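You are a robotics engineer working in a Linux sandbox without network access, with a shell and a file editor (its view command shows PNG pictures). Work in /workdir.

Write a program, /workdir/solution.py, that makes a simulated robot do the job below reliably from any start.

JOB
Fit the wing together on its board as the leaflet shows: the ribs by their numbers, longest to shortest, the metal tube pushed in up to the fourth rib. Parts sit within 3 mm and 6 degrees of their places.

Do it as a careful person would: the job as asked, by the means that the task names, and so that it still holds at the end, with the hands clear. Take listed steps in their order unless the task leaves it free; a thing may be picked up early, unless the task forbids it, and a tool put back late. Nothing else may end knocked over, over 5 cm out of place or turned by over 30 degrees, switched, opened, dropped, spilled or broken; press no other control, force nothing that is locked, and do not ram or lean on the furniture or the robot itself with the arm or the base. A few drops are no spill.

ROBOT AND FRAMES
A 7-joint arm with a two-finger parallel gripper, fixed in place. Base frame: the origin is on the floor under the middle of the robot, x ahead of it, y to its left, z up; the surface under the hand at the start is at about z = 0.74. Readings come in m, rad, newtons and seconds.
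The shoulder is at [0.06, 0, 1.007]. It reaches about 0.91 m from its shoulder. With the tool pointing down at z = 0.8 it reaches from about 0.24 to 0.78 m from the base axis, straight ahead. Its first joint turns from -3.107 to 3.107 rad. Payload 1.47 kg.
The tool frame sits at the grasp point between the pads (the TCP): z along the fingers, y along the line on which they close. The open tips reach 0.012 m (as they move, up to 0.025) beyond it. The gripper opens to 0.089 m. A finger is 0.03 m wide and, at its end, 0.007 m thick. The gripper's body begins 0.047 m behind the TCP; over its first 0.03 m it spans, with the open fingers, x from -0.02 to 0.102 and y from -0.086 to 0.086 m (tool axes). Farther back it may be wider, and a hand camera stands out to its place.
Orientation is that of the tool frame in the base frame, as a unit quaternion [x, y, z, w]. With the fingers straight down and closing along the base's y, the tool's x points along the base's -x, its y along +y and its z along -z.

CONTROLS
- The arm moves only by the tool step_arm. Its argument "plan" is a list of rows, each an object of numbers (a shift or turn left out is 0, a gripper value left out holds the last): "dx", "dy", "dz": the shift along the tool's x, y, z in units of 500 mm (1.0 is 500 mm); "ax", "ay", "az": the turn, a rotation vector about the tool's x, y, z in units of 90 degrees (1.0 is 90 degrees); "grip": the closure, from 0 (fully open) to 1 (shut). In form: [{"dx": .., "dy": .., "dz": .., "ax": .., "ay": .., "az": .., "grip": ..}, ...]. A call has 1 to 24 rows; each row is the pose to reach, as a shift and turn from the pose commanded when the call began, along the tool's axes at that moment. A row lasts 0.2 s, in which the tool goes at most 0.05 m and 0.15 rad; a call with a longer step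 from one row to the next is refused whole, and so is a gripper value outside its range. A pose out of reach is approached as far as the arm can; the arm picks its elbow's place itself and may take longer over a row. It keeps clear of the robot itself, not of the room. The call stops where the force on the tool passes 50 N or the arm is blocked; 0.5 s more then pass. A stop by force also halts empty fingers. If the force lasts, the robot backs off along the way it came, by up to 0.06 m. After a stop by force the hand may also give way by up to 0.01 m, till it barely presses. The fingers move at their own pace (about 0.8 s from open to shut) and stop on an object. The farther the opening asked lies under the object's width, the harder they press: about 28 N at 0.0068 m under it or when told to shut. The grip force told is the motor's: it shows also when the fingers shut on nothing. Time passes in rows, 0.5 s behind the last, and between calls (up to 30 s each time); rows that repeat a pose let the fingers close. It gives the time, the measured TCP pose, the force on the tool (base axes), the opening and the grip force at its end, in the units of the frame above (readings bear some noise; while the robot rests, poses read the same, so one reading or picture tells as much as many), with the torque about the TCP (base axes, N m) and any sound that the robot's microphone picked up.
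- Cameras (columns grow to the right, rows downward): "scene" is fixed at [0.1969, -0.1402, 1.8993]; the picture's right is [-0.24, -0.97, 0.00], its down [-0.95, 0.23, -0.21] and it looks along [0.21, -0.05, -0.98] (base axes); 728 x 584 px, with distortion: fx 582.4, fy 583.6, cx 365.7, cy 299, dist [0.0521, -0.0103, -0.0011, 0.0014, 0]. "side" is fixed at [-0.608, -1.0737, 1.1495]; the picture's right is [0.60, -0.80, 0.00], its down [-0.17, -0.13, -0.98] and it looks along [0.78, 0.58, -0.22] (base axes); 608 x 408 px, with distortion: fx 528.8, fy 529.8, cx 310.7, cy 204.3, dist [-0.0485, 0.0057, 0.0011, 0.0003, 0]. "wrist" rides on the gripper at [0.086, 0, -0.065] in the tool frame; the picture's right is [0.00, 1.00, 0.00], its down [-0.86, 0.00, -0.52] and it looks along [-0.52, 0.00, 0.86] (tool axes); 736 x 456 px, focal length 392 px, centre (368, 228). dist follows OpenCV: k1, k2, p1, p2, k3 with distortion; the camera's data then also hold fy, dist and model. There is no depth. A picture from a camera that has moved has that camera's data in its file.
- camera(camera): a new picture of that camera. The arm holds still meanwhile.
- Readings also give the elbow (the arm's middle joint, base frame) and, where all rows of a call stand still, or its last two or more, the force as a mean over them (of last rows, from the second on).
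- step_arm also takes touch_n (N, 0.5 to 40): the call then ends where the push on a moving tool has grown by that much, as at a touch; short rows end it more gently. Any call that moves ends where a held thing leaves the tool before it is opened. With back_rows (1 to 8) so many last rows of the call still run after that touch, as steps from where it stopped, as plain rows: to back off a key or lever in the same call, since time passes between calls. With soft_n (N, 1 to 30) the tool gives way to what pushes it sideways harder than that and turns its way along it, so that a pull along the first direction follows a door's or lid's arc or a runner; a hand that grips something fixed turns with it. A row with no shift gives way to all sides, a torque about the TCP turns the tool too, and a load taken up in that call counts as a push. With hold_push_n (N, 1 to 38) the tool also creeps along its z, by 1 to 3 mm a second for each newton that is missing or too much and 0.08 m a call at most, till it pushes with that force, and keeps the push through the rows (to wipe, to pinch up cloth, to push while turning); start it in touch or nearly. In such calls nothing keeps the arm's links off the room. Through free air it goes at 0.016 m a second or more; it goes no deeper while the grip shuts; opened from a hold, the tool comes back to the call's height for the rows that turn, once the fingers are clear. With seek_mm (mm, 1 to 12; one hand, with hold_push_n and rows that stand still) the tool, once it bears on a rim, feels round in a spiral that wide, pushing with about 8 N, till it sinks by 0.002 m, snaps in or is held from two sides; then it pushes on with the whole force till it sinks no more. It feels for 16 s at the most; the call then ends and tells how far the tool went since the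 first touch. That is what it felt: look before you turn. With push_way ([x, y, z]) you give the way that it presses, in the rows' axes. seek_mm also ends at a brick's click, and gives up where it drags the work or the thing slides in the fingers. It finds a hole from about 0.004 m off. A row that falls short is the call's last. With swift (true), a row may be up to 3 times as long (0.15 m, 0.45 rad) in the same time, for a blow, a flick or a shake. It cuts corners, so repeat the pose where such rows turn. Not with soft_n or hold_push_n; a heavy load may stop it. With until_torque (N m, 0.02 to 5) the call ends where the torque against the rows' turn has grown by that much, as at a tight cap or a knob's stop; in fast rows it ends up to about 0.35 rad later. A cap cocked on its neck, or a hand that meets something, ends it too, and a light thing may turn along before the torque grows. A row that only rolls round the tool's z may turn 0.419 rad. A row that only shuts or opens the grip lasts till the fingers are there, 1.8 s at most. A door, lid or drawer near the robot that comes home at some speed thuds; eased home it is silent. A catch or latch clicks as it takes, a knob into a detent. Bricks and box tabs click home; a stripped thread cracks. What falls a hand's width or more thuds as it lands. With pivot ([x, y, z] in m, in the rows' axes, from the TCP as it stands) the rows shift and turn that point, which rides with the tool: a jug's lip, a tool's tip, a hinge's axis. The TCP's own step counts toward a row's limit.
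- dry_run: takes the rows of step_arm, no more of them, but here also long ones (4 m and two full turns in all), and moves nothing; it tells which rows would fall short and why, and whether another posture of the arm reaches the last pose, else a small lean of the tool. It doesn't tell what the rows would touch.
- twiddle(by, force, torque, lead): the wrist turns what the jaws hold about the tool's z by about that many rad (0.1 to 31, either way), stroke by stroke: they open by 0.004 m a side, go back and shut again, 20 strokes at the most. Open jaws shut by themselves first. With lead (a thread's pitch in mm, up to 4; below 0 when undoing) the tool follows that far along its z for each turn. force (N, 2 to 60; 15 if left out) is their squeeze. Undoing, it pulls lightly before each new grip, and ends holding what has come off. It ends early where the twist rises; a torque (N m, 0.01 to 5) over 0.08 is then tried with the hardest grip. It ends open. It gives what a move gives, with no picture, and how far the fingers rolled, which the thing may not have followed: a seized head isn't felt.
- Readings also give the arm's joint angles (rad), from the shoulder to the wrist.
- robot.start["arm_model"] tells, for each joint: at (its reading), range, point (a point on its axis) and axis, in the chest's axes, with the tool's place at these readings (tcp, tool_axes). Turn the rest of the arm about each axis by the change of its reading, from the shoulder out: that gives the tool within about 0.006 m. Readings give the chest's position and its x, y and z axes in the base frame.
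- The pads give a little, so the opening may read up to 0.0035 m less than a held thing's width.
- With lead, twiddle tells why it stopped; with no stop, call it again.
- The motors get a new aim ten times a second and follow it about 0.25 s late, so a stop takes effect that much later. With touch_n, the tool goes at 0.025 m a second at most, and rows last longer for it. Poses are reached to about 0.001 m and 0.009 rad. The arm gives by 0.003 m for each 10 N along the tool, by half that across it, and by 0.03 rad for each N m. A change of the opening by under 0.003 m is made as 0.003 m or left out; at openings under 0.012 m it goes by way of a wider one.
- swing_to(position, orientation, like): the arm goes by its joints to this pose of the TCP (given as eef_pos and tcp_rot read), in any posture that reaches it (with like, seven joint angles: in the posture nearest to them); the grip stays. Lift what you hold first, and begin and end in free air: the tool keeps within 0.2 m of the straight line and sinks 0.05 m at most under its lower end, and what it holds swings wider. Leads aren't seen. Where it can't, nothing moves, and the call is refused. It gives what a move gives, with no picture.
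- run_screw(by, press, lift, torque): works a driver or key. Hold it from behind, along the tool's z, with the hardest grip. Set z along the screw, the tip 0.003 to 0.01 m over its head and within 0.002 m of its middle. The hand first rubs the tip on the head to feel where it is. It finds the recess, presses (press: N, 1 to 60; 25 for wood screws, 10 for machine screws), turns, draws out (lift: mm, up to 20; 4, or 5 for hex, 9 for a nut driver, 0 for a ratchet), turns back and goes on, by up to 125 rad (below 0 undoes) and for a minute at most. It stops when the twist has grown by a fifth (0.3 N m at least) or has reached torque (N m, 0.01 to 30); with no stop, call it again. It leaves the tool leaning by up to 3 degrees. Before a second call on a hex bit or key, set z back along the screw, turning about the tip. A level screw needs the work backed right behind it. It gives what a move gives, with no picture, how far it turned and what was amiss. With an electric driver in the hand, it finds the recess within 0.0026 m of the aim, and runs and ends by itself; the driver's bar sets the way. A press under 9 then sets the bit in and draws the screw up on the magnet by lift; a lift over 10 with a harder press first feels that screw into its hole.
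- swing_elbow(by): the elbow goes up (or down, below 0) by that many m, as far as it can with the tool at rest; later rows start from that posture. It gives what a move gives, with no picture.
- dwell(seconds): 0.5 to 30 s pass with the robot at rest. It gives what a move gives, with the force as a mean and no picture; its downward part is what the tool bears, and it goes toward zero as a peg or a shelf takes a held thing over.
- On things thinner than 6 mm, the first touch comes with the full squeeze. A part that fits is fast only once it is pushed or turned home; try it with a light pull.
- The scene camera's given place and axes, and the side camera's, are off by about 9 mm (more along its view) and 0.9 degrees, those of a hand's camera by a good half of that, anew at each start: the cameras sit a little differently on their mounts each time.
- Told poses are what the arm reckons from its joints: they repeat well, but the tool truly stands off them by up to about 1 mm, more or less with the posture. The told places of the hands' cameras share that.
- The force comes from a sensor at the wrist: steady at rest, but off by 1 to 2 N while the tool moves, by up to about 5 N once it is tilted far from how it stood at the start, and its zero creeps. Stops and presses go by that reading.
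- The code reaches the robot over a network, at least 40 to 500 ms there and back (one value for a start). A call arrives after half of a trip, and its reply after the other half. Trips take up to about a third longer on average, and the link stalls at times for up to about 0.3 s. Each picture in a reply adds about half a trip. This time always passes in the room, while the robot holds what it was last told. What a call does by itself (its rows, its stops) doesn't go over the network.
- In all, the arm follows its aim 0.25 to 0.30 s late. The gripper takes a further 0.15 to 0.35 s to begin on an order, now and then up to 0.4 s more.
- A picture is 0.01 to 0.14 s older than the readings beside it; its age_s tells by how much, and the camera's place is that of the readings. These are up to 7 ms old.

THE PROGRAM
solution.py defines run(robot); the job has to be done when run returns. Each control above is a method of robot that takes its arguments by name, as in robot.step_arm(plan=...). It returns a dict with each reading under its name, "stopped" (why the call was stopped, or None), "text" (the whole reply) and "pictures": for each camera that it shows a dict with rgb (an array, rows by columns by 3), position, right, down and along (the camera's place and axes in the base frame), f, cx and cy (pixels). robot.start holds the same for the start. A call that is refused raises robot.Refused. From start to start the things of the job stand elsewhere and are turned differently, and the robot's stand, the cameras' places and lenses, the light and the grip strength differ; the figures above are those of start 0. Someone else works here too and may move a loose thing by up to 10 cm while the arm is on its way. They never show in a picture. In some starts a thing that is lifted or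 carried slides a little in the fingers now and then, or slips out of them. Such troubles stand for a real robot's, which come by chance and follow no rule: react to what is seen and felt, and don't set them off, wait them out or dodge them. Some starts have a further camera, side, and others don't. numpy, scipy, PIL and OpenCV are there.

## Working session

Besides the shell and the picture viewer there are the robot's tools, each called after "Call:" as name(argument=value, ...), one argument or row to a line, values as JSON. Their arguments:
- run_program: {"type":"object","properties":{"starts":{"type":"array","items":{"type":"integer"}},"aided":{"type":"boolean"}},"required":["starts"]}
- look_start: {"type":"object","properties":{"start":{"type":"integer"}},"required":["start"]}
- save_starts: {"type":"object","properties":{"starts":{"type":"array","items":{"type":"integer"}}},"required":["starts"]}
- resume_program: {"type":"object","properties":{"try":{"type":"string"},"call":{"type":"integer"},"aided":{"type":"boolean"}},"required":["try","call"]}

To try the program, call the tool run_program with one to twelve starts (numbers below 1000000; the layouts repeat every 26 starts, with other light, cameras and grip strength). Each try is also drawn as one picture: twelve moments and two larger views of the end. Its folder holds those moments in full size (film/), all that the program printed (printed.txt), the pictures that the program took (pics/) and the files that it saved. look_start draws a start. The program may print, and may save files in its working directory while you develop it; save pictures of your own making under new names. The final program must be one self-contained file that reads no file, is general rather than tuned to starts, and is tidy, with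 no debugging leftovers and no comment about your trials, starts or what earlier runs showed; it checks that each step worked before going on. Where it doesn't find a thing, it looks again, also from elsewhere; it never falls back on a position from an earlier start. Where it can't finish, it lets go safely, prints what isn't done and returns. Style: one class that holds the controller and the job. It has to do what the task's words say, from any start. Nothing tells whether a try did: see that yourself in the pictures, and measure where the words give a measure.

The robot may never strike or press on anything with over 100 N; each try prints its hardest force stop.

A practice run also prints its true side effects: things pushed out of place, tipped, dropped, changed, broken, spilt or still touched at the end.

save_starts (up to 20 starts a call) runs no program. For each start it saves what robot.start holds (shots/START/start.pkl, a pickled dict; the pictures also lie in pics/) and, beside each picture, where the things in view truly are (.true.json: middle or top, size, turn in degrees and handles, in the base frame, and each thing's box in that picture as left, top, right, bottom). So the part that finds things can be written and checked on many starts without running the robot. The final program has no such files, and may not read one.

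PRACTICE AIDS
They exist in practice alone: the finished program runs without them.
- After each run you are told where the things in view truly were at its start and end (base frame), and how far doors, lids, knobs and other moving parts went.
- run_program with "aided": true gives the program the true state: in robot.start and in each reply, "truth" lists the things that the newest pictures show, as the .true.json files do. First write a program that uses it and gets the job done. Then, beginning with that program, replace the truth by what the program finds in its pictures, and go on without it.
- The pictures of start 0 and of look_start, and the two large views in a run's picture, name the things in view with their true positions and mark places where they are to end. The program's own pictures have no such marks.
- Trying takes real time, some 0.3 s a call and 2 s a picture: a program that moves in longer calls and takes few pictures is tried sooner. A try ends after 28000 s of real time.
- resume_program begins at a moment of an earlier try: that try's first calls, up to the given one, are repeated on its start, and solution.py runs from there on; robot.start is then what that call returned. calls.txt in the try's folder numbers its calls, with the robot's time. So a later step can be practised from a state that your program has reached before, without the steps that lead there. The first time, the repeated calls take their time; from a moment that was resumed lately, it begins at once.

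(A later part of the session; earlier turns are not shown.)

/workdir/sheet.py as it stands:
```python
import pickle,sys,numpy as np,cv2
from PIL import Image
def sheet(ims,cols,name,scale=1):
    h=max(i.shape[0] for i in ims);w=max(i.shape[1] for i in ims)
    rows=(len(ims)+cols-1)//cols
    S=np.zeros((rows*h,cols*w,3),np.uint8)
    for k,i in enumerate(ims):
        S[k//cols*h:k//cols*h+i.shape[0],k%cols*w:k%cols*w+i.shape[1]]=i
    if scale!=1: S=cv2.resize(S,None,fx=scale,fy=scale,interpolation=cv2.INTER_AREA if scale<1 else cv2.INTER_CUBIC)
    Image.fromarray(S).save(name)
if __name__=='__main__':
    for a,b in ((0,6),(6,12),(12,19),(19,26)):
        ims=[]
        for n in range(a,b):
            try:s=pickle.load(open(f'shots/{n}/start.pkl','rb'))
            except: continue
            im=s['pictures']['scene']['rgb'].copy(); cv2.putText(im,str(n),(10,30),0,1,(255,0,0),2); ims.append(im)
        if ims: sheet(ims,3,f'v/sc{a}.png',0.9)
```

View /workdir/runs/009_start11/film.png

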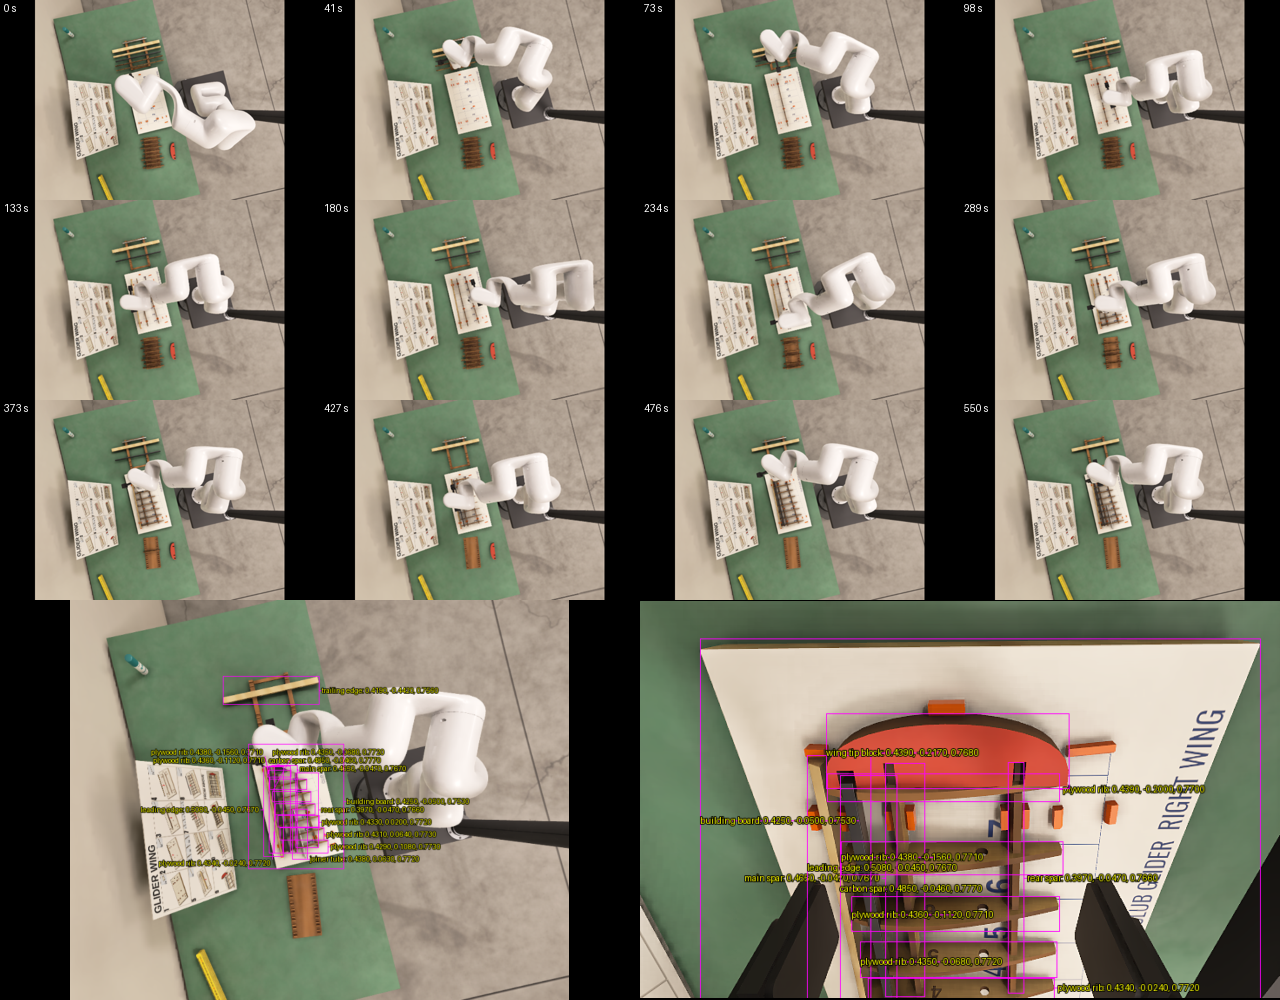

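```bash
cd /workdir; ls; ls src runs; cat src/a_geometry.py
```

```text
base.py
cal.py
cal_006_start11.npy
cal_006_start11.pkl
cal_007_start0.npy
cal_007_start0.pkl
geo.py
off.py
pics
rect.py
runs
sheet.py
shots
solution.py
src
start0
t1.py
t2.py
t3.py
t4.py
t5.py
t6.py
v
runs:
002_start1
004_start0
006_start11
006_start25
007_start0
008_start0
009_start11

src:
a_geometry.py
b_vision.py
c_find.py
d_robot.py
x_dev.py
y_phys.py
"""Assembles the glider wing on its building board.

Lengths are in mm and poses are 4 x 4 matrices.  The board's frame has its origin in the middle
of the top face, x (u) from root to tip and y (v) toward the leading edge.  A part's frame has
its origin in the middle of its underside, x along it and y across it, where the fingers close.
"""
from types import SimpleNamespace

import cv2
import numpy as np
from scipy.spatial.transform import Rotation

TABLE_Z = 740.0
BOARD_Z = 760.0
RACK_Z = 744.0
REST_Z = 752.0
SHOULDER = np.array([60.0, 0.0, 1007.0])
FULL_OPENING = 88.9
CAMERA_TILT = 0.5429
CRUISE_Z = 850.0


# ---------------------------------------------------------------- poses

def pose(x=0.0, y=0.0, z=0.0, yaw=0.0, pitch=0.0, roll=0.0):
    matrix = np.eye(4)
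    matrix[:3, :3] = Rotation.from_euler('ZYX', [yaw, pitch, roll]).as_matrix()
    matrix[:3, 3] = x, y, z
    return matrix


def twist(step):
    """The pose made of a shift (mm) and a rotation vector (mrad)."""
    matrix = np.eye(4)
    matrix[:3, :3] = cv2.Rodrigues(np.array(step[3:], float) / 1000)[0]
    matrix[:3, 3] = step[:3]
    return matrix


def untwist(matrix):
    return np.r_[matrix[:3, 3], Rotation.from_matrix(matrix[:3, :3]).as_rotvec() * 1000]


def inverse(matrix):
    result = np.eye(4)
    result[:3, :3] = matrix[:3, :3].T
    result[:3, 3] = -matrix[:3, :3].T @ matrix[:3, 3]
    return result


def apply(matrix, points):
    return np.asarray(points, float) @ matrix[:3, :3].T + matrix[:3, 3]


def raised(matrix, height):
    result = matrix.copy()
    result[2, 3] += height
    return result


def wrap(angle):
    return (angle + np.pi) % (2 * np.pi) - np.pi


def heading_of(matrix):
    return np.arctan2(matrix[1, 0], matrix[0, 0])


def bearing_of(point):
    return np.arctan2(point[1] - SHOULDER[1], point[0] - SHOULDER[0])


def hand(point, heading, lean=0.0, roll=0.0):
    """The tool pointing down, its camera toward heading and its fingers leaning that way."""
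    return pose(*point, heading, -lean, np.pi + roll)


def fingertip(opening):
    """How far the fingertips reach beyond the TCP."""
    return np.sqrt(55.0 ** 2 - (35.465 - (FULL_OPENING - opening) / 2) ** 2) - 30.0


CAMERA = pose(86, 0, -65, 0, -CAMERA_TILT) @ pose(yaw=np.pi / 2)


def viewpoint(point, distance, heading, lean):
    """The tool's pose from which the camera looks straight at a point."""
    tool = hand((0, 0, 0), heading, lean)
    tool[:3, 3] = point - apply(tool @ CAMERA, (0, 0, distance))
    return tool


def path(start, end, stride):
    """Poses from start to end, a row apart, turning the way that the wrist's last joint allows."""
    ends = []
    for matrix in (start, end):
        yaw, pitch, roll = Rotation.from_matrix(matrix[:3, :3]).as_euler('ZYX')
        bearing = bearing_of(matrix[:3, 3])
        ends.append(np.r_[matrix[:3, 3], bearing + wrap(yaw - bearing), pitch, roll % (2 * np.pi)])
    change = ends[1] - ends[0]
    turn = abs(change[3]) * 0.4 + np.linalg.norm(change[3:]) * 0.6 + np.linalg.norm(change[4:]) * 0.5
    count = int(np.ceil(max(np.linalg.norm(change[:3]) / stride, turn / 0.14, 1e-6)))
    return [pose(*(ends[0] + change * (k + 1) / count)) for k in range(count)]


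def nearest_on_path(poses, point):
    """The pose along a path of poses that lies nearest to a point."""
    options = []
    for start, end in zip(poses, poses[1:]):
        step = untwist(inverse(start) @ end)
        share = apply(inverse(start), point) @ step[:3] / max(step[:3] @ step[:3], 1e-9)
        options.append(start @ twist(step * np.clip(share, 0, 1)))
    return min(options, key=lambda option: np.linalg.norm(option[:3, 3] - point))


# ---------------------------------------------------------------- shapes

def prism(outline, axis, low, high, spacing=2.5):
    """A polygon drawn out along an axis, with sample points on all its edges."""
    outline = np.array(outline, float)
    sides = np.roll(outline, -1, 0) - outline
    turn = np.sign(np.sum(outline[:, 0] * sides[:, 1] - outline[:, 1] * sides[:, 0]))
    normals = np.insert(turn * sides[:, ::-1] * [1, -1], axis, 0, 1)
    normals /= np.linalg.norm(normals, axis=1)[:, None]
    near, far = np.insert(outline, axis, low, 1), np.insert(outline, axis, high, 1)
    cap = np.eye(3)[axis]
    faces, samples = [near, far], []
    for i in range(len(outline)):
        j = (i + 1) % len(outline)
        faces.append(np.array([near[i], near[j], far[j], far[i]]))
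        for a, b, first, second in ((near[i], near[j], normals[i], -cap), (far[i], far[j], normals[i], cap),
                                    (near[i], far[i], normals[i], normals[i - 1])):
            length = np.linalg.norm(b - a)
            count = max(1, round(length / (spacing if length > 30 else spacing / 2)) - 1)
            for share in (np.arange(count) + 1) / (count + 1):
                samples.append([a + (b - a) * share, (b - a) / length, first, second])
    return SimpleNamespace(faces=faces, samples=np.array(samples), corners=np.vstack([near, far]))


def moved(shape, matrix):
    samples = shape.samples @ matrix[:3, :3].T
    samples[:, 0] += matrix[:3, 3]
    return SimpleNamespace(faces=[apply(matrix, face) for face in shape.faces], samples=samples,
                           corners=apply(matrix, shape.corners))


def joined(shapes):
    return SimpleNamespace(faces=[face for shape in shapes for face in shape.faces],
                           samples=np.vstack([shape.samples for shape in shapes]),
                           corners=np.vstack([shape.corners for shape in shapes]))


def slot(middle, width, mouth, floor):
    """Corners of a square slot, from low x to high x."""
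    a, b = middle - width / 2, middle + width / 2
    return [(a, mouth), (a, floor), (b, floor), (b, mouth)]


def chord(u):
    return 190 - 6 * (u + 159) / 44


def spar_shape(height, sweep):
    top = []
    for x in np.arange(-154, 155, 44) / np.cos(sweep):
        top += [(x - 3.1, height), (x - 2.2, height - 2), (x - 2.2, height / 2),
                (x + 2.2, height / 2), (x + 2.2, height - 2), (x + 3.1, height)]
    bottom = [(-166, 0)] + slot(-44, 9.2, 0, 3) + [(168, 0)]
    return prism(bottom + [(168, height)] + top[::-1] + [(-166, height)], 1, -2, 2)


def rib_top(c, x):
    s = ((c - 34) / 2 + 10.65 - x) / c
    return 1.4 * c * (0.2969 * np.sqrt(s) - 0.126 * s - 0.3516 * s ** 2 + 0.2843 * s ** 3 - 0.1015 * s ** 4)


def rib_shape(c):
    half, main = (c - 34) / 2, 0.22 * c - 6.35
    notch, floor = main + 20, rib_top(c, main + 20) - 9
    bottom = [(-half, 0)] + slot(main - 0.4 * c, 4.8, 0, 6) + slot(main, 4.6, 0, 7) + [(half, 0)]
    nose = [(x, rib_top(c, x)) for x in np.linspace(half, notch + 4.2, 4)]
    dip = [(notch + 3.25, floor + 7), (notch + 3.25, floor), (notch - 3.25, floor), (notch - 3.25, floor + 7.5)]
    back = [(x, rib_top(c, x)) for x in np.linspace(notch - 4.2, -half, 13)]
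    return prism(bottom + nose + dip + back, 1, -2, 2)


def tip_shape(low=0.0):
    flat = slot(-32.6, 5.4, 15, 2.5) + slot(26.1, 4.6, 15, 2.5) + slot(46.1, 7.5, 15, 6)
    arc = [(55.25, 15), (55.1, 9), (54, 4.4), (52, 0.6), (48, -3.5), (44, -6.25), (40, -8.3), (30, -11.6),
           (20, -13.55), (10, -14.65)]
    return prism(flat + arc + [(0, -15)] + [(-x, y) for x, y in arc[::-1]], 2, low, 16)


def box_outline(width, height):
    return [(-width / 2, 0), (width / 2, 0), (width / 2, height), (-width / 2, height)]


def make_parts():
    """The parts in the leaflet's order, each with its place on the board."""
    def part(name, kind, shape, place, face=None):
        length, width, height = np.ptp(shape.corners, axis=0)
        return SimpleNamespace(name=name, kind=kind, body=shape, shape=face or shape, place=place, length=length,
                               width=width, height=height, pose=None, fitted=False)

    nose = [(-4.5, 0), (3, 0), (4.5, 2), (4.5, 5.5), (1.8, 10.2), (-4.5, 14)]
    wedge = [(11, 0), (11, 8), (-11, 4), (-11, 0)]
    ring = [(4 * np.cos(a), 4 + 4 * np.sin(a)) for a in np.arange(16) * np.pi / 8]
    parts = [part('main spar', 'spar', spar_shape(14, 0), pose(-5, 40)),
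             part('rear spar', 'spar', spar_shape(12, 0.05449), pose(-5, -27.6, 0, 0.05449)),
             part('leading edge', 'edge', prism(nose, 0, -167, 167), pose(-5, 82.82, 0, -0.03816)),
             part('trailing edge', 'edge', prism(wedge, 0, -167, 167), pose(-5, -70.68, 0, 0.09787))]
    for i in range(8):
        u = -159 + 44 * i
        parts.append(part(f'rib {i + 1}', 'rib', rib_shape(chord(u)),
                          pose(u, 46.35 - 0.22 * chord(u), 0, np.pi / 2)))
    return parts + [
        part('carbon spar', 'carbon', prism(box_outline(6, 9), 0, -160, 160), pose(-5, 60, 12.5, 0, 0.021)),
        part('tip block', 'tip', tip_shape(), pose(166.7, 13.9, 0, np.pi / 2), tip_shape(15.99)),
        part('tube', 'tube', prism(ring, 0, -85, 85), pose(-114, 13, 8))]


def jig_blocks(parts):
    """The orange blocks that are glued to the board."""
    def block(length, top, at):
        return moved(prism([(0, 0), (5, 0), (5, top), (1.5, top), (0, top - 1.5)], 0, -length / 2, length / 2), at)

    blocks = []
    for part in parts[:4]:
        top = 7 if part.height > 10 else 4.5
        for x in np.array([-132, 132]) / part.place[0, 0]:
            for turn in (0, np.pi):
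                blocks.append(block(12, top, part.place @ pose(x, yaw=turn) @ pose(y=part.width / 2 + 0.35)))
        if part.kind == 'spar':
            blocks.append(moved(prism(box_outline(16, 2.6), 0, -4, 4), part.place @ pose(-44)))
        else:
            for turn in (-np.pi / 2, np.pi / 2):
                blocks.append(block(part.width, top, part.place @ pose(yaw=turn) @ pose(y=167.5)))
    return blocks + [block(16, 7, pose(182.4, 14, 0, -np.pi / 2))]


def plan_lines():
    """Sample points and directions on the lines that are printed on the board."""
    ends = [((u, 40 + 0.28 * chord(u), 0), (u, 40 - 0.72 * chord(u), 0)) for u in range(-159, 150, 44)]
    ends += [((-170, 40 + k * chord(-170), 0), (160, 40 + k * chord(160), 0)) for k in (0, -0.4, 0.28, -0.72)]
    samples = []
    for a, b in np.array(ends, float):
        length = np.linalg.norm(b - a)
        samples += [[a + (b - a) * s / length - [0, 0.17, 0], (b - a) / length] for s in np.arange(1.5, length, 3)]
    return np.array(samples)
```

```bash
cd /workdir; cat src/b_vision.py src/c_find.py
```

```text
# ---------------------------------------------------------------- pictures

TABLE_TINT = np.array([-0.28, -0.21])


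def tint_of(colours):
    """Log ratios of red and of blue to green."""
    logs = np.log(colours + 4)
    return logs[..., 0] - logs[..., 1], logs[..., 2] - logs[..., 1]


def white_balance(rgb):
    """Gains that give the green table its true tint, or None if the picture shows no table."""
    colours = cv2.blur(rgb, (5, 5))[::4, ::4].reshape(-1, 3).astype(np.float32)
    red, blue = tint_of(colours)
    green = (red < -0.06) & (blue < -0.08) & (red + blue < -0.33) & (colours[:, 1] > 40)
    if green.mean() < 0.05:
        return None
    shift = TABLE_TINT - [np.median(red[green]), np.median(blue[green])]
    return np.exp([shift[0], 0, shift[1]]).astype(np.float32)


def is_table(colours):
    red, blue = tint_of(colours)
    return (red < -0.1) & (blue < -0.05) & (colours[..., 1] > 12)


def is_paper(colours, white):
    red, blue = tint_of(colours)
    return (red - blue < 0.19) & (red > -0.13) & (colours[..., 1] > 0.35 * white)


def is_kind(colours, kind, white):
    """Whether colours can be those of a part of this kind."""
    red, blue = tint_of(colours)
    if kind == 'block':
        return (red > 0.3) & (red - blue > 0.7)
    if kind == 'tip':
        return (red > 0.5) & (blue > -0.4) & (colours[..., 0] > 0.25 * white)
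    if kind == 'carbon':
        return (red > -0.1) & (red - blue < 0.2) & (colours[..., 1] < 0.55 * white)
    if kind == 'tube':
        return (red > -0.1) & (red - blue < 0.2)
    if kind == 'edge':
        return (red > -0.04) & (red < 0.3) & (red - blue > 0.12) & (colours[..., 1] > 0.2 * white)
    return (red > 0.02) & (red < 0.62) & (red - blue > 0.25)


def make_view(picture, position, opening, gains):
    """A picture with the tool's pose; the picture's axes tell the tool's turn more finely than the readings."""
    axes = Rotation.from_matrix(np.array([picture['right'], picture['down'], picture['along']]).T).as_matrix()
    tool = pose(*position)
    tool[:3, :3] = axes @ CAMERA[:3, :3].T
    image = np.asarray(picture['rgb']).astype(np.float32) * gains
    table = is_table(cv2.blur(image, (3, 3)))
    white = min(250.0, 1.75 * np.median(image[..., 1][table])) if table.mean() > 0.01 else 200.0
    return SimpleNamespace(image=image, camera=tool @ CAMERA, tool=tool, opening=opening, white=white,
                           focal=picture['f'], centre=np.array([picture['cx'], picture['cy']]) - 0.5, free=None,
                           board=None)


def project(view, points):
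    """Pixels of points that are given in the camera's frame."""
    return points[..., :2] / np.maximum(points[..., 2:], 5) * view.focal + view.centre


def paint(view, shape, relation, scale=1):
    """The mask of a shape whose pose in the camera's frame is relation."""
    mask = np.zeros(np.array(view.image.shape[:2]) * scale, np.uint8)
    for face in shape.faces:
        points = apply(relation, face)
        if points[:, 2].min() < 10:
            points = clip_near(points)
        if len(points):
            pixels = (project(view, points) + 0.5) * scale - 0.5
            cv2.fillPoly(mask, [np.round(pixels * 16).astype(np.int32)], 1, shift=4)
    return mask


def clip_near(points, near=10):
    kept = []
    for a, b in zip(points, np.roll(points, -1, 0)):
        if a[2] >= near:
            kept.append(a)
        if (a[2] >= near) != (b[2] >= near):
            kept.append(a + (b - a) * (near - a[2]) / (b[2] - a[2]))
    return np.array(kept)


def unhidden(view, mount):
    """The mask of the pixels that the fingers leave free."""
    end, half = fingertip(view.opening), view.opening / 2
    fingers = [prism([(side * half, end), (side * (half + 7.5), end), (side * (half + 9), end - 17),
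                      (side * (half + 13), end - 17), (side * (half + 24), end - 70), (side * half, end - 70)],
                     0, -15.5, 15.5, 50) for side in (-1, 1)]
    mask = paint(view, joined(fingers), inverse(CAMERA @ mount))
    mask[[0, -1]] = 0
    free = cv2.dilate(mask, np.ones((9, 9), np.uint8)) == 0
    free[:2], free[-2:], free[:, :2], free[:, -2:] = False, False, False, False
    return free


def read_mask(mask, pixels):
    """A mask's values at pixels; False outside the picture."""
    cells = np.round(pixels).astype(int)
    inside = (cells >= 0).all(-1) & (cells < mask.shape[::-1]).all(-1)
    cells = np.where(inside[..., None], cells, 0)
    return inside & (mask[cells[..., 1], cells[..., 0]] > 0)


def read_image(view, pixels):
    pixels = pixels.astype(np.float32)
    return cv2.remap(view.image, pixels[..., 0], pixels[..., 1], cv2.INTER_LINEAR, borderMode=cv2.BORDER_REPLICATE)


def crosswise(view, points, directions, relation):
    """Pixels of points on edges, and unit vectors across those edges in the picture."""
    pixels = project(view, apply(relation, points))
    along = project(view, apply(relation, points + 0.1 * directions)) - pixels
    along /= np.linalg.norm(along, axis=1)[:, None] + 1e-12
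    return pixels, along[:, ::-1] * [1, -1]


def outline(view, shape, relation):
    """The visible points of a shape's outline: in its frame, as pixels, and their outward normals."""
    eye = inverse(relation)[:3, 3]
    points, directions, first, second = shape.samples.transpose(1, 0, 2)
    rim = ((eye - points) * first).sum(1) * ((eye - points) * second).sum(1) < 0
    rim &= apply(relation, points)[:, 2] > 20
    points = points[rim]
    pixels, normals = crosswise(view, points, directions[rim], relation)
    mask = paint(view, shape, relation, 2)
    ahead, behind = (read_mask(mask, (pixels + side * normals) * 2 + 0.5) for side in (1.2, -1.2))
    normals[ahead] *= -1
    keep = (ahead != behind) & read_mask(view.free, pixels)
    return points[keep], pixels[keep], normals[keep]


def profiles(view, pixels, normals, offsets, spread=1):
    """Colours along the normals, and whether the fingers leave them free."""
    spots = pixels[:, None] + normals[:, None] * offsets[:, None]
    sideways = (normals[:, ::-1] * [1, -1])[:, None]
    colours = np.mean([read_image(view, spots + k * sideways) for k in range(-spread, spread + 1)], 0)
    return colours, read_mask(view.free, spots)


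NO_MARKS = np.zeros((0, 3)), np.zeros((0, 2)), np.zeros((0, 2))


def contrast(inner, outer):
    """Weights that tell two lights apart, mainly by tint, as shading changes their brightness."""
    change, mean = outer - inner, outer + inner
    share = (change * mean).sum(-1, keepdims=True) / ((mean * mean).sum(-1, keepdims=True) + 1e-12)
    weights = change - 0.96 * share * mean
    return weights, np.maximum((weights * change).sum(-1), 1e-12)


def outline_marks(view, shape, kind, relation, reach):
    """Points of a shape's outline, each with the nearest place where the picture shows that outline."""
    points, pixels, normals = outline(view, shape, relation)
    if not len(points):
        return NO_MARKS
    offsets = np.arange(-reach - 4, reach + 4.1, 0.5)
    colours, free = profiles(view, pixels, normals, offsets)
    body = is_kind(colours, kind, view.white) & free
    if kind == 'tip':
        ground = ~body & (colours[..., 0] - colours[..., 1] < 0.15 * view.white)
    else:
        ground = is_table(colours) | is_paper(colours, view.white) & read_mask(view.board, pixels)[:, None]
    ground &= free & ~body
    light = (colours / 255) ** 2.2
    at = np.arange(8, len(offsets) - 8)
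    steep = contrast(np.roll(light, 2, 1), np.roll(light, -2, 1))[1]
    edge = (steep[:, at] >= steep[:, at - 1]) & (steep[:, at] > steep[:, at + 1])
    edge &= steep[:, at] > 0.12 * contrast(light[:, at - 6], light[:, at + 6])[1]
    edge &= (ground[:, at + 4] | ground[:, at + 7]) & (body[:, at - 3] | body[:, at - 6]) & ~ground[:, at - 3]
    found = edge.any(1)
    best = at[np.where(edge, np.abs(offsets[at]), np.inf).argmin(1)][found]
    window = np.take_along_axis(light[found], (best[:, None] + np.arange(-5, 6))[..., None], 1)
    inner, outer = window[:, :2].mean(1), window[:, -2:].mean(1)
    weights, total = contrast(inner, outer)
    level = ((window - inner[:, None]) * weights[:, None]).sum(2) / total[:, None]
    shift = offsets[best] - 2.75 + 0.5 * (1 - np.clip(2 * level - 0.5, 0, 1)).sum(1)
    return points[found], pixels[found] + normals[found] * shift[:, None], normals[found]


def line_marks(view, lines, relation, reach):
    """Points of the printed lines, each with the place where the picture shows a line."""
    pixels, normals = crosswise(view, lines[:, 0], lines[:, 1], relation)
    keep = read_mask(view.free, pixels) & (apply(relation, lines[:, 0])[:, 2] > 20)
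    if not keep.any():
        return NO_MARKS
    points, pixels, normals = lines[keep, 0], pixels[keep], normals[keep]
    offsets = np.arange(-reach - 4, reach + 4.1, 0.5)
    colours, free = profiles(view, pixels, normals, offsets, 3)
    red = colours[..., 0]
    paper = is_paper(colours, view.white) & free
    depth = np.minimum(red[:, :-14], red[:, 14:]) - red[:, 7:-7]
    depth *= paper[:, :-14] & paper[:, 14:] & (np.abs(red[:, :-14] - red[:, 14:]) < 0.06 * view.white)
    depth *= colours[:, 7:-7, 2] > red[:, 7:-7] - 0.04 * view.white
    best, rows = depth.argmax(1), np.arange(len(depth))
    window = np.take_along_axis(red, best[:, None] + np.arange(15), 1)
    ink = np.clip(np.linspace(window[:, 0], window[:, -1], 15, axis=1) - window, 0, None) ** 2
    shift = offsets[best] + 0.5 * (ink * np.arange(15)).sum(1) / (ink.sum(1) + 1e-6)
    found = depth[rows, best] > 0.03 * view.white
    return points[found], (pixels + normals * shift[:, None])[found], normals[found]


def adjust(views, relate, gauge, spreads, reaches):
    """Fits unknowns so that a model meets the pictures.

    relate(unknowns) gives the model's pose in each camera's frame, gauge(view, relation, reach) the marks,
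    and spreads how far each unknown may be from zero.  Also returns how many marks agree.
    """
    spreads = np.array(spreads, float)
    unknowns = np.zeros(len(spreads))

    def misses(values):
        return np.concatenate([((project(view, apply(relation, points)) - pixels) * normals).sum(1)
                               for view, relation, (points, pixels, normals) in zip(views, relate(values), marks)])

    for reach in reaches:
        marks = [gauge(view, relation, reach) for view, relation in zip(views, relate(unknowns))]
        now = misses(unknowns)
        slopes = np.array([misses(unknowns + step) - now for step in np.eye(len(spreads)) * 0.1]).T * 10
        step = np.zeros(len(spreads))
        for scale in np.geomspace(reach, reach / 5, 5):
            weighted = slopes.T / (1 + ((now + slopes @ step) / scale) ** 2)
            step = -np.linalg.solve(weighted @ slopes + np.diag(spreads ** -2), weighted @ now + unknowns / spreads ** 2)
        unknowns = unknowns + step
    return unknowns, int((np.abs(misses(unknowns)) < 1.0).sum())


# ---------------------------------------------------------------- finding things

def on_plane(view, camera, pixels, height):
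    """Where the rays through pixels meet a level plane."""
    rays = np.c_[(pixels - view.centre) / view.focal, np.ones(len(pixels))] @ camera[:3, :3].T
    return camera[:3, 3] + rays * ((height - camera[2, 3]) / np.minimum(rays[:, 2], -0.05))[:, None]


def match_blocks(view, camera, blocks):
    """The board's rough pose from the pattern of its orange blocks, or None."""
    colours = cv2.blur(view.image, (2, 2))
    red, blue = tint_of(colours)
    orange = (red > 0.4) & (blue < -0.4) & (colours[..., 0] > 0.4 * view.white) & view.free
    _, _, stats, middles = cv2.connectedComponentsWithStats(orange.astype(np.uint8))
    spots = on_plane(view, camera, middles[stats[:, 4] >= 5][1:], BOARD_Z + 4)[:, :2]
    if not 6 <= len(spots) <= 120:
        return None
    spots = spots[:, 0] + 1j * spots[:, 1]
    model = np.array([complex(*block.corners.mean(0)[:2]) for block in blocks])
    best, result = 5.5, None
    for yaw in np.radians(np.arange(0, 360, 1.5)):
        shifts = (spots[:, None] - model * np.exp(1j * yaw))
        trials = shifts.ravel()
        scores = np.exp(-np.abs(shifts - trials[:, None, None]).min(2) ** 2 / 50).sum(1)
        if scores.max() > best:
            best, middle = scores.max(), trials[scores.argmax()]
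            result = pose(middle.real, middle.imag, BOARD_Z, yaw)
    return result
```

```bash
cd /workdir; cat src/d_robot.py src/x_dev.py src/y_phys.py; cat off.py
```

```text
# ---------------------------------------------------------------- the job

class WingBuilder:
    """Moves the arm, looks through the hand's camera and fits the parts."""

    def __init__(self, robot):
        self.robot = robot
        self.reply = robot.start
        self.aim = self.measured()
        self.parts = make_parts()
        self.blocks = jig_blocks(self.parts)
        self.jig = joined(self.blocks)
        self.lines = plan_lines()
        self.sheet = prism(box_outline(235, 0.1), 0, -210, 210, 50)
        self.gains = None
        self.mount = np.eye(4)
        self.board = None

    # ------------------------------------------------------------ the arm

    def measured(self):
        matrix = np.eye(4)
        matrix[:3, :3] = Rotation.from_quat(self.reply['tcp_rot']).as_matrix()
        matrix[:3, 3] = np.array(self.reply['eef_pos']) * 1000
        return matrix

    def opening(self):
        return self.reply['opening'] * 1000

    def force(self):
        return np.array(self.reply['ft_force'], float)

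    def follow(self, poses, opening=None, **options):
        """Runs through the poses, one a row; returns whether the last was reached."""
        for first in range(0, len(poses), 24):
            batch = poses[first:first + 24]
            rows = []
            for target in batch:
                step = untwist(inverse(self.aim) @ target) / ([500] * 3 + [500 * np.pi] * 3)
                rows.append(dict(zip(('dx', 'dy', 'dz', 'ax', 'ay', 'az'), map(float, step))))
                if opening is not None:
                    rows[-1]['grip'] = float(np.clip(1 - opening / FULL_OPENING, 0, 1))
            self.reply = self.robot.step_arm(plan=rows, **options)
            self.trace(batch[-1], options)  #DEV
            here = self.measured()
            if 'lies on the row' in self.reply['text']:
                self.aim = nearest_on_path([self.aim] + batch, here[:3, 3])
                return False
            if self.reply['stopped'] or 'out of reach' in self.reply['text']:
                self.aim = here
                return False
            self.aim = batch[-1]
        return True

    def move(self, *targets, opening=None, stride=45.0, **options):
        poses = [self.aim]
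        for target in targets:
            poses += path(poses[-1], target, stride)
        return self.follow(poses[1:], opening, **options)

    def set_opening(self, opening):
        self.follow([self.aim], opening)

    def swing(self, target):
        """Goes by the joints into the elbow-up posture, which also makes the commanded pose known exactly."""
        bearing = bearing_of(target[:3, 3])
        like = [bearing, -0.2, 0, 2.0, 0, 1.3, wrap(bearing - heading_of(target))]
        try:
            self.reply = self.robot.swing_to(position=list(target[:3, 3] / 1000), like=list(map(float, like)),
                                             orientation=list(Rotation.from_matrix(target[:3, :3]).as_quat()))
        except self.robot.Refused as error:
            self.note('swing refused', error)  #DEV
            return False
        self.trace(target, 'swing')  #DEV
        self.aim = self.measured() if self.reply['stopped'] else target
        return not self.reply['stopped']

    def travel(self, target, clearance=CRUISE_Z, opening=None):
        """Up, across and down to the target."""
        start = raised(self.aim, max(0.0, clearance - self.aim[2, 3]))
        end = raised(target, max(0.0, clearance - target[2, 3]))
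        if start[2, 3] > self.aim[2, 3] and opening is not None and not self.move(start):
            return False
        return self.move(start, end, target, opening=opening)

    # ------------------------------------------------------------ the camera

    def photo(self):
        self.reply = self.robot.dwell(seconds=0.5)
        picture = self.robot.camera(camera='wrist')['pictures']['wrist']
        self.keep(picture)  #DEV
        return self.view_of(picture)

    def view_of(self, picture):
        if self.gains is None:
            self.gains = white_balance(picture['rgb'])
        gains = np.ones(3, np.float32) if self.gains is None else self.gains
        return self.masked(make_view(picture, self.measured()[:3, 3], self.opening(), gains))

    def masked(self, view):
        view.free = unhidden(view, self.mount)
        if self.board is None:
            view.board = view.free
        else:
            view.board = paint(view, self.sheet, self.seen(view) @ self.board)
        return view

    def seen(self, view):
        """The base frame's pose in the frame of the view's camera."""
        return inverse(view.camera @ self.mount)

    def look(self, point, distance, heading, lean=0.0, opening=None):
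        self.travel(viewpoint(point, distance, heading, lean), opening=opening)
        return self.photo()

    def board_marks(self, view, relation, reach):
        marks = line_marks(view, self.lines, relation, reach), outline_marks(view, self.jig, 'block', relation, reach)
        return [np.vstack(pair) for pair in zip(*marks)]

    def find_board(self):
        """Finds the board and, from several views of it, how the camera sits on the hand."""
        view = self.view_of(self.robot.start['pictures']['wrist'])
        rough = match_blocks(view, view.camera, self.blocks)
        if rough is None:
            rough = pose(400, 0, 760, -np.pi / 2)
        self.note('rough', None if rough is None else (rough[:3, 3].round(), np.degrees(heading_of(rough))))  #DEV
        along = heading_of(rough)
        self.swing(viewpoint(rough[:3, 3], 330, along + np.pi / 2, 0.3))
        views = [self.photo()]
        rough = match_blocks(views[0], views[0].camera, self.blocks)
        for u, v, distance, turn, lean in ((-90, 0, 190, 0, 0), (-110, 0, 170, -1, 0), (110, 0, 170, -1, 0),
                                           (90, 0, 170, 0, 0.1), (120, 0, 190, 1, 0), (-100, 0, 170, 1, 0)):
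            views.append(self.look(apply(rough, (u, v, 0)), distance, along + (1 + turn) * np.pi / 2, lean))

        def board_at(values):
            return rough @ twist([*values[6:9], 0, 0, values[9]])

        values, count = adjust(views, lambda x: [inverse(view.camera @ twist(x[:6])) @ board_at(x) for view in views],
                               self.board_marks, [10, 10, 10, 15, 15, 15, 10, 10, 3, 20], (30, 20, 12, 6, 3, 2))
        self.mount, self.board = twist(values[:6]), board_at(values)
        self.note('calibrated', values.round(2), count, self.board[:3, 3].round(2), np.degrees(heading_of(self.board)).round(2))  #DEV

    def board_in(self, view):
        """The board's pose as this view shows it, free of the arm's own errors."""
        values, count = adjust([view], lambda x: [self.seen(view) @ self.board @ twist(x)], self.board_marks,
                               [1, 1, 0.2, 0.5, 0.5, 2], (6, 3, 2))
        self.note('board', values.round(2), count)  #DEV
        return self.board @ twist(values) if count > 60 else self.board

    def fit(self, part, guess, views, spreads, reaches=(8, 4, 2.5, 2)):
        values, count = adjust(views, lambda x: [self.seen(view) @ guess @ twist(x) for view in views],
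                               lambda view, relation, reach: outline_marks(view, part.shape, part.kind, relation, reach),
                               spreads, reaches)
        self.note('fit', part.name, values.round(2), count)  #DEV
        return guess @ twist(values), count


import pickle, time
np.set_printoptions(suppress=True, linewidth=220, precision=2)


class Dev(WingBuilder):
    shots = 0

    def note(self, *a):
        print(f"[{self.reply['time_s']:.0f}]", *a)

    def trace(self, target, options):
        r = self.reply
        e = untwist(inverse(target) @ self.measured())
        t = r['text'].split('\n')
        extra = [l for l in t if not any(l.startswith(k) for k in ('time_s', 'eef_pos', 'tcp_rot', 'ft_force', 'moment', 'opening', 'grasp_force', 'joint angles', 'elbow', 'chest', 'joints allow'))]
        print(f"   ~{r['time_s']:.1f} at {target[:3, 3].round(1)} h{np.degrees(heading_of(target)):.0f} e{e.round(1)} F{r['ft_force']} M{r['moment']} o{r['opening'] * 1000:.1f} g{r['grasp_force']} {options or ''} {' | '.join(extra)[:260]}")

    def keep(self, picture):
        self.shots += 1
        v = make_view(picture, self.measured()[:3, 3], 0, 1)
        print(f"   #pic {self.shots} e{untwist(inverse(self.aim) @ v.tool).round(1)} j{self.reply['joint angles']}")
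        pickle.dump(dict(picture=picture, position=self.measured()[:3, 3], aim=self.aim, opening=self.opening(), mount=self.mount, board=self.board, gains=self.gains, truth=self.reply.get('truth'),
                         parts=[(p.name, p.pose, p.fitted) for p in self.parts], time=self.reply['time_s']), open(f'p{self.shots}.pkl', 'wb'))

    def truth(self, part):
        for r in (self.robot.camera(camera='scene'), self.robot.start):
            for t in r['truth']:
                name = {'joiner tube': 'tube', 'wing tip block': 'tip block'}.get(t['name'], t['name']); yaw = np.radians(t['yaw'])
                if name == 'plywood rib': name = 'rib %d' % round((156 - t['size'][1] * 1000) / 6 + 1); yaw += np.pi / 2
                if name == 'tip block': yaw += np.pi / 2
                if name == part.name:
                    self.note('truth', t)
                    return pose(t['centre'][0] * 1000, t['centre'][1] * 1000, t['centre'][2] * 1000 - part.height / 2 + self.board[2, 3] - 760, yaw)

    def do(self, part):
        self.note('=====', part.name)
        T = self.truth(part)
        if part.kind == 'rib': T[2, 3] = self.board[2, 3] - 16
        yaw, bearing = heading_of(T), bearing_of(T[:3, 3])
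        views = []
        wide = part.width + 10
        if part.kind not in ('rib', 'tip'):
            h = min((yaw + np.pi / 2, yaw - np.pi / 2), key=lambda h: abs(wrap(h - bearing - np.sign(wrap(bearing_of(self.board[:3, 3]) - bearing)) * np.pi / 2)))
            views.append(self.look(T[:3, 3], 230, h, 0.05, opening=88))
            T, n = self.fit(part, T, views, [3, 3, 1, 1, 1, 20])
        flip = 0 if abs(wrap(yaw - bearing)) < np.pi / 2 + 0.6 else np.pi
        off = {'rib': max(0, part.length / 2 - 68), 'tube': -38}.get(part.kind, 0)
        tips = {'spar': 3, 'edge': 1.5, 'rib': 7, 'carbon': 2.5, 'tip': 11.5, 'tube': -1}[part.kind]
        G = hand((off, 0, tips + fingertip(part.width)), flip)
        hover = raised(T @ G @ pose(10), 45)
        self.travel(hover, opening=wide); self.swing(hover)
        views.append(self.photo())
        T, n = self.fit(part, T, views[-1:], [3 if part.kind in ('rib', 'tip', 'spar') else 0.01, 3, 0.01, 0.01, 0.01, 20])
        self.move(raised(T @ G, 30)); self.move(T @ G, stride=5, touch_n=6)
        self.set_opening(0)
        G = inverse(T) @ self.measured()
        self.move(raised(self.aim, 30), stride=10)
        v = self.photo()
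        self.fit(part, v.tool @ inverse(G), [v], [2, 2, 0.01, 0.01, 0.01, 10])
        target = self.board @ part.place @ G
        if part.kind == 'tube':
            return self.tube(part, G)
        self.travel(raised(target, 24), 860)
        v = self.photo()
        B = self.board_in(v)
        H, n = self.fit(part, v.tool @ inverse(G), [v], [2 if part.kind in ('rib', 'tip', 'spar') else 0.01, 2, 0.01, 0.01, 0.01, 10])
        target = B @ part.place @ inverse(H) @ v.tool
        low = 10 if part.kind == 'tip' else -2
        self.move(raised(target, 17))
        ok = self.move(raised(target, low), stride=1.5, touch_n=5)
        self.note('PLACED', untwist(inverse(target) @ self.measured()).round(1), self.force())
        self.photo()
        self.set_opening(part.width + 8)
        self.move(raised(self.aim, 45), stride=15)
        if part.kind == 'tip':
            self.photo()
            top = self.board @ part.place @ hand((8, -3, 16 + fingertip(0)), 0)
            self.move(raised(top, 25), opening=0); self.set_opening(0)
            self.move(raised(top, -2), stride=1.5, touch_n=8)
            self.note('PRESSED', untwist(inverse(top) @ self.measured()).round(1), self.force())
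            self.move(raised(self.aim, 55), stride=15)
        v = self.photo()
        self.fit(part, self.board_in(v) @ part.place, [v], [2, 2, 1, 1, 1, 10])

    def tube(self, part, G):
        at = lambda u: self.board @ pose(u + 29) @ part.place @ G
        self.travel(raised(at(-168), 20), 860)
        v = self.photo()
        B = self.board_in(v)
        H, n = self.fit(part, v.tool @ inverse(G), [v], [0.01, 2, 0.01, 0.01, 0.01, 10])
        at = lambda u: B @ pose(u + 29) @ part.place @ inverse(H) @ v.tool
        self.move(at(-168), stride=8)
        for dy, dz in ((0, 0), (0, .8), (0, -.8), (.8, 0), (-.8, 0), (0, 1.6), (0, -1.6)):
            self.move(at(-165) @ pose(0, dy, dz))
            ok = self.move(at(-58) @ pose(0, dy, dz), stride=2, touch_n=4)
            u = apply(inverse(at(0)), self.measured()[:3, 3])
            self.note('POKE', dy, dz, u.round(1), self.force())
            self.photo()
            if ok: break
            self.move(at(-167) @ pose(0, dy, dz), stride=8)
        self.set_opening(18)
        self.move(self.aim @ pose(-32), stride=10)
        self.set_opening(0)
        self.move(self.aim @ pose(33), stride=1.5, touch_n=4)
        self.set_opening(18)
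        self.move(raised(self.aim, 70), stride=15)
        self.photo()

    def work(self):
        self.find_board()
        for part in self.parts:
            self.do(part)
        self.look(self.board[:3, 3], 300, heading_of(self.board) + np.pi / 2, 0.3, opening=88)
        self.look(apply(self.board, (-130, 10, 0)), 170, heading_of(self.board) + np.pi, 0.0)
        self.look(apply(self.board, (130, 10, 0)), 170, heading_of(self.board), 0.0)


def run(robot):
    Dev(robot).work()
import pickle,numpy as np,cv2,time,glob,os
exec(open('/workdir/src/a_geometry.py').read()+open('/workdir/src/b_vision.py').read())
from sheet import sheet
def loadv(run,n,mount=np.eye(4),gains=None,B=None):
    r=pickle.load(open(f'/workdir/runs/{run}/{n}.pkl','rb'));p=r['pictures']['wrist']
    g=white_balance(p['rgb']) if gains is None else gains
    v=make_view(p,np.array(r['last']['eef_pos'])*1000,r['last']['opening']*1000,np.ones(3,np.float32) if g is None else g); v.free=unhidden(v,mount); v.name=n; v.rgb=p['rgb']; v.last=r['last']
    v.board=np.ones(v.free.shape,bool) if B is None else paint(v,prism(box_outline(235,.1),0,-210,210),inverse(v.camera@mount)@B)
    return v
def draw(v,items,mount,S=2,marks=True,crop=None):
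    im=cv2.resize(v.rgb,None,fx=S,fy=S,interpolation=cv2.INTER_CUBIC)
    fr=cv2.resize(v.free.astype(np.uint8),None,fx=S,fy=S,interpolation=cv2.INTER_NEAREST)
    cs,_=cv2.findContours(fr,cv2.RETR_LIST,cv2.CHAIN_APPROX_NONE); cv2.drawContours(im,cs,-1,(0,0,255),1)
    for shape,kind,T in items:
        rel=inverse(v.camera@mount)@T
        P,x,n=outline(v,shape,rel)
        for q in x: cv2.circle(im,tuple(np.round((q+.5)*S-.5).astype(int)),1,(255,0,255),-1)
        if marks:
            P,y,n=outline_marks(v,shape,kind,rel,3)
            for q in y: cv2.circle(im,tuple(np.round((q+.5)*S-.5).astype(int)),1,(0,255,255),-1)
    cv2.putText(im,v.name,(10,30),0,1,(255,0,0),2)
    return im
```

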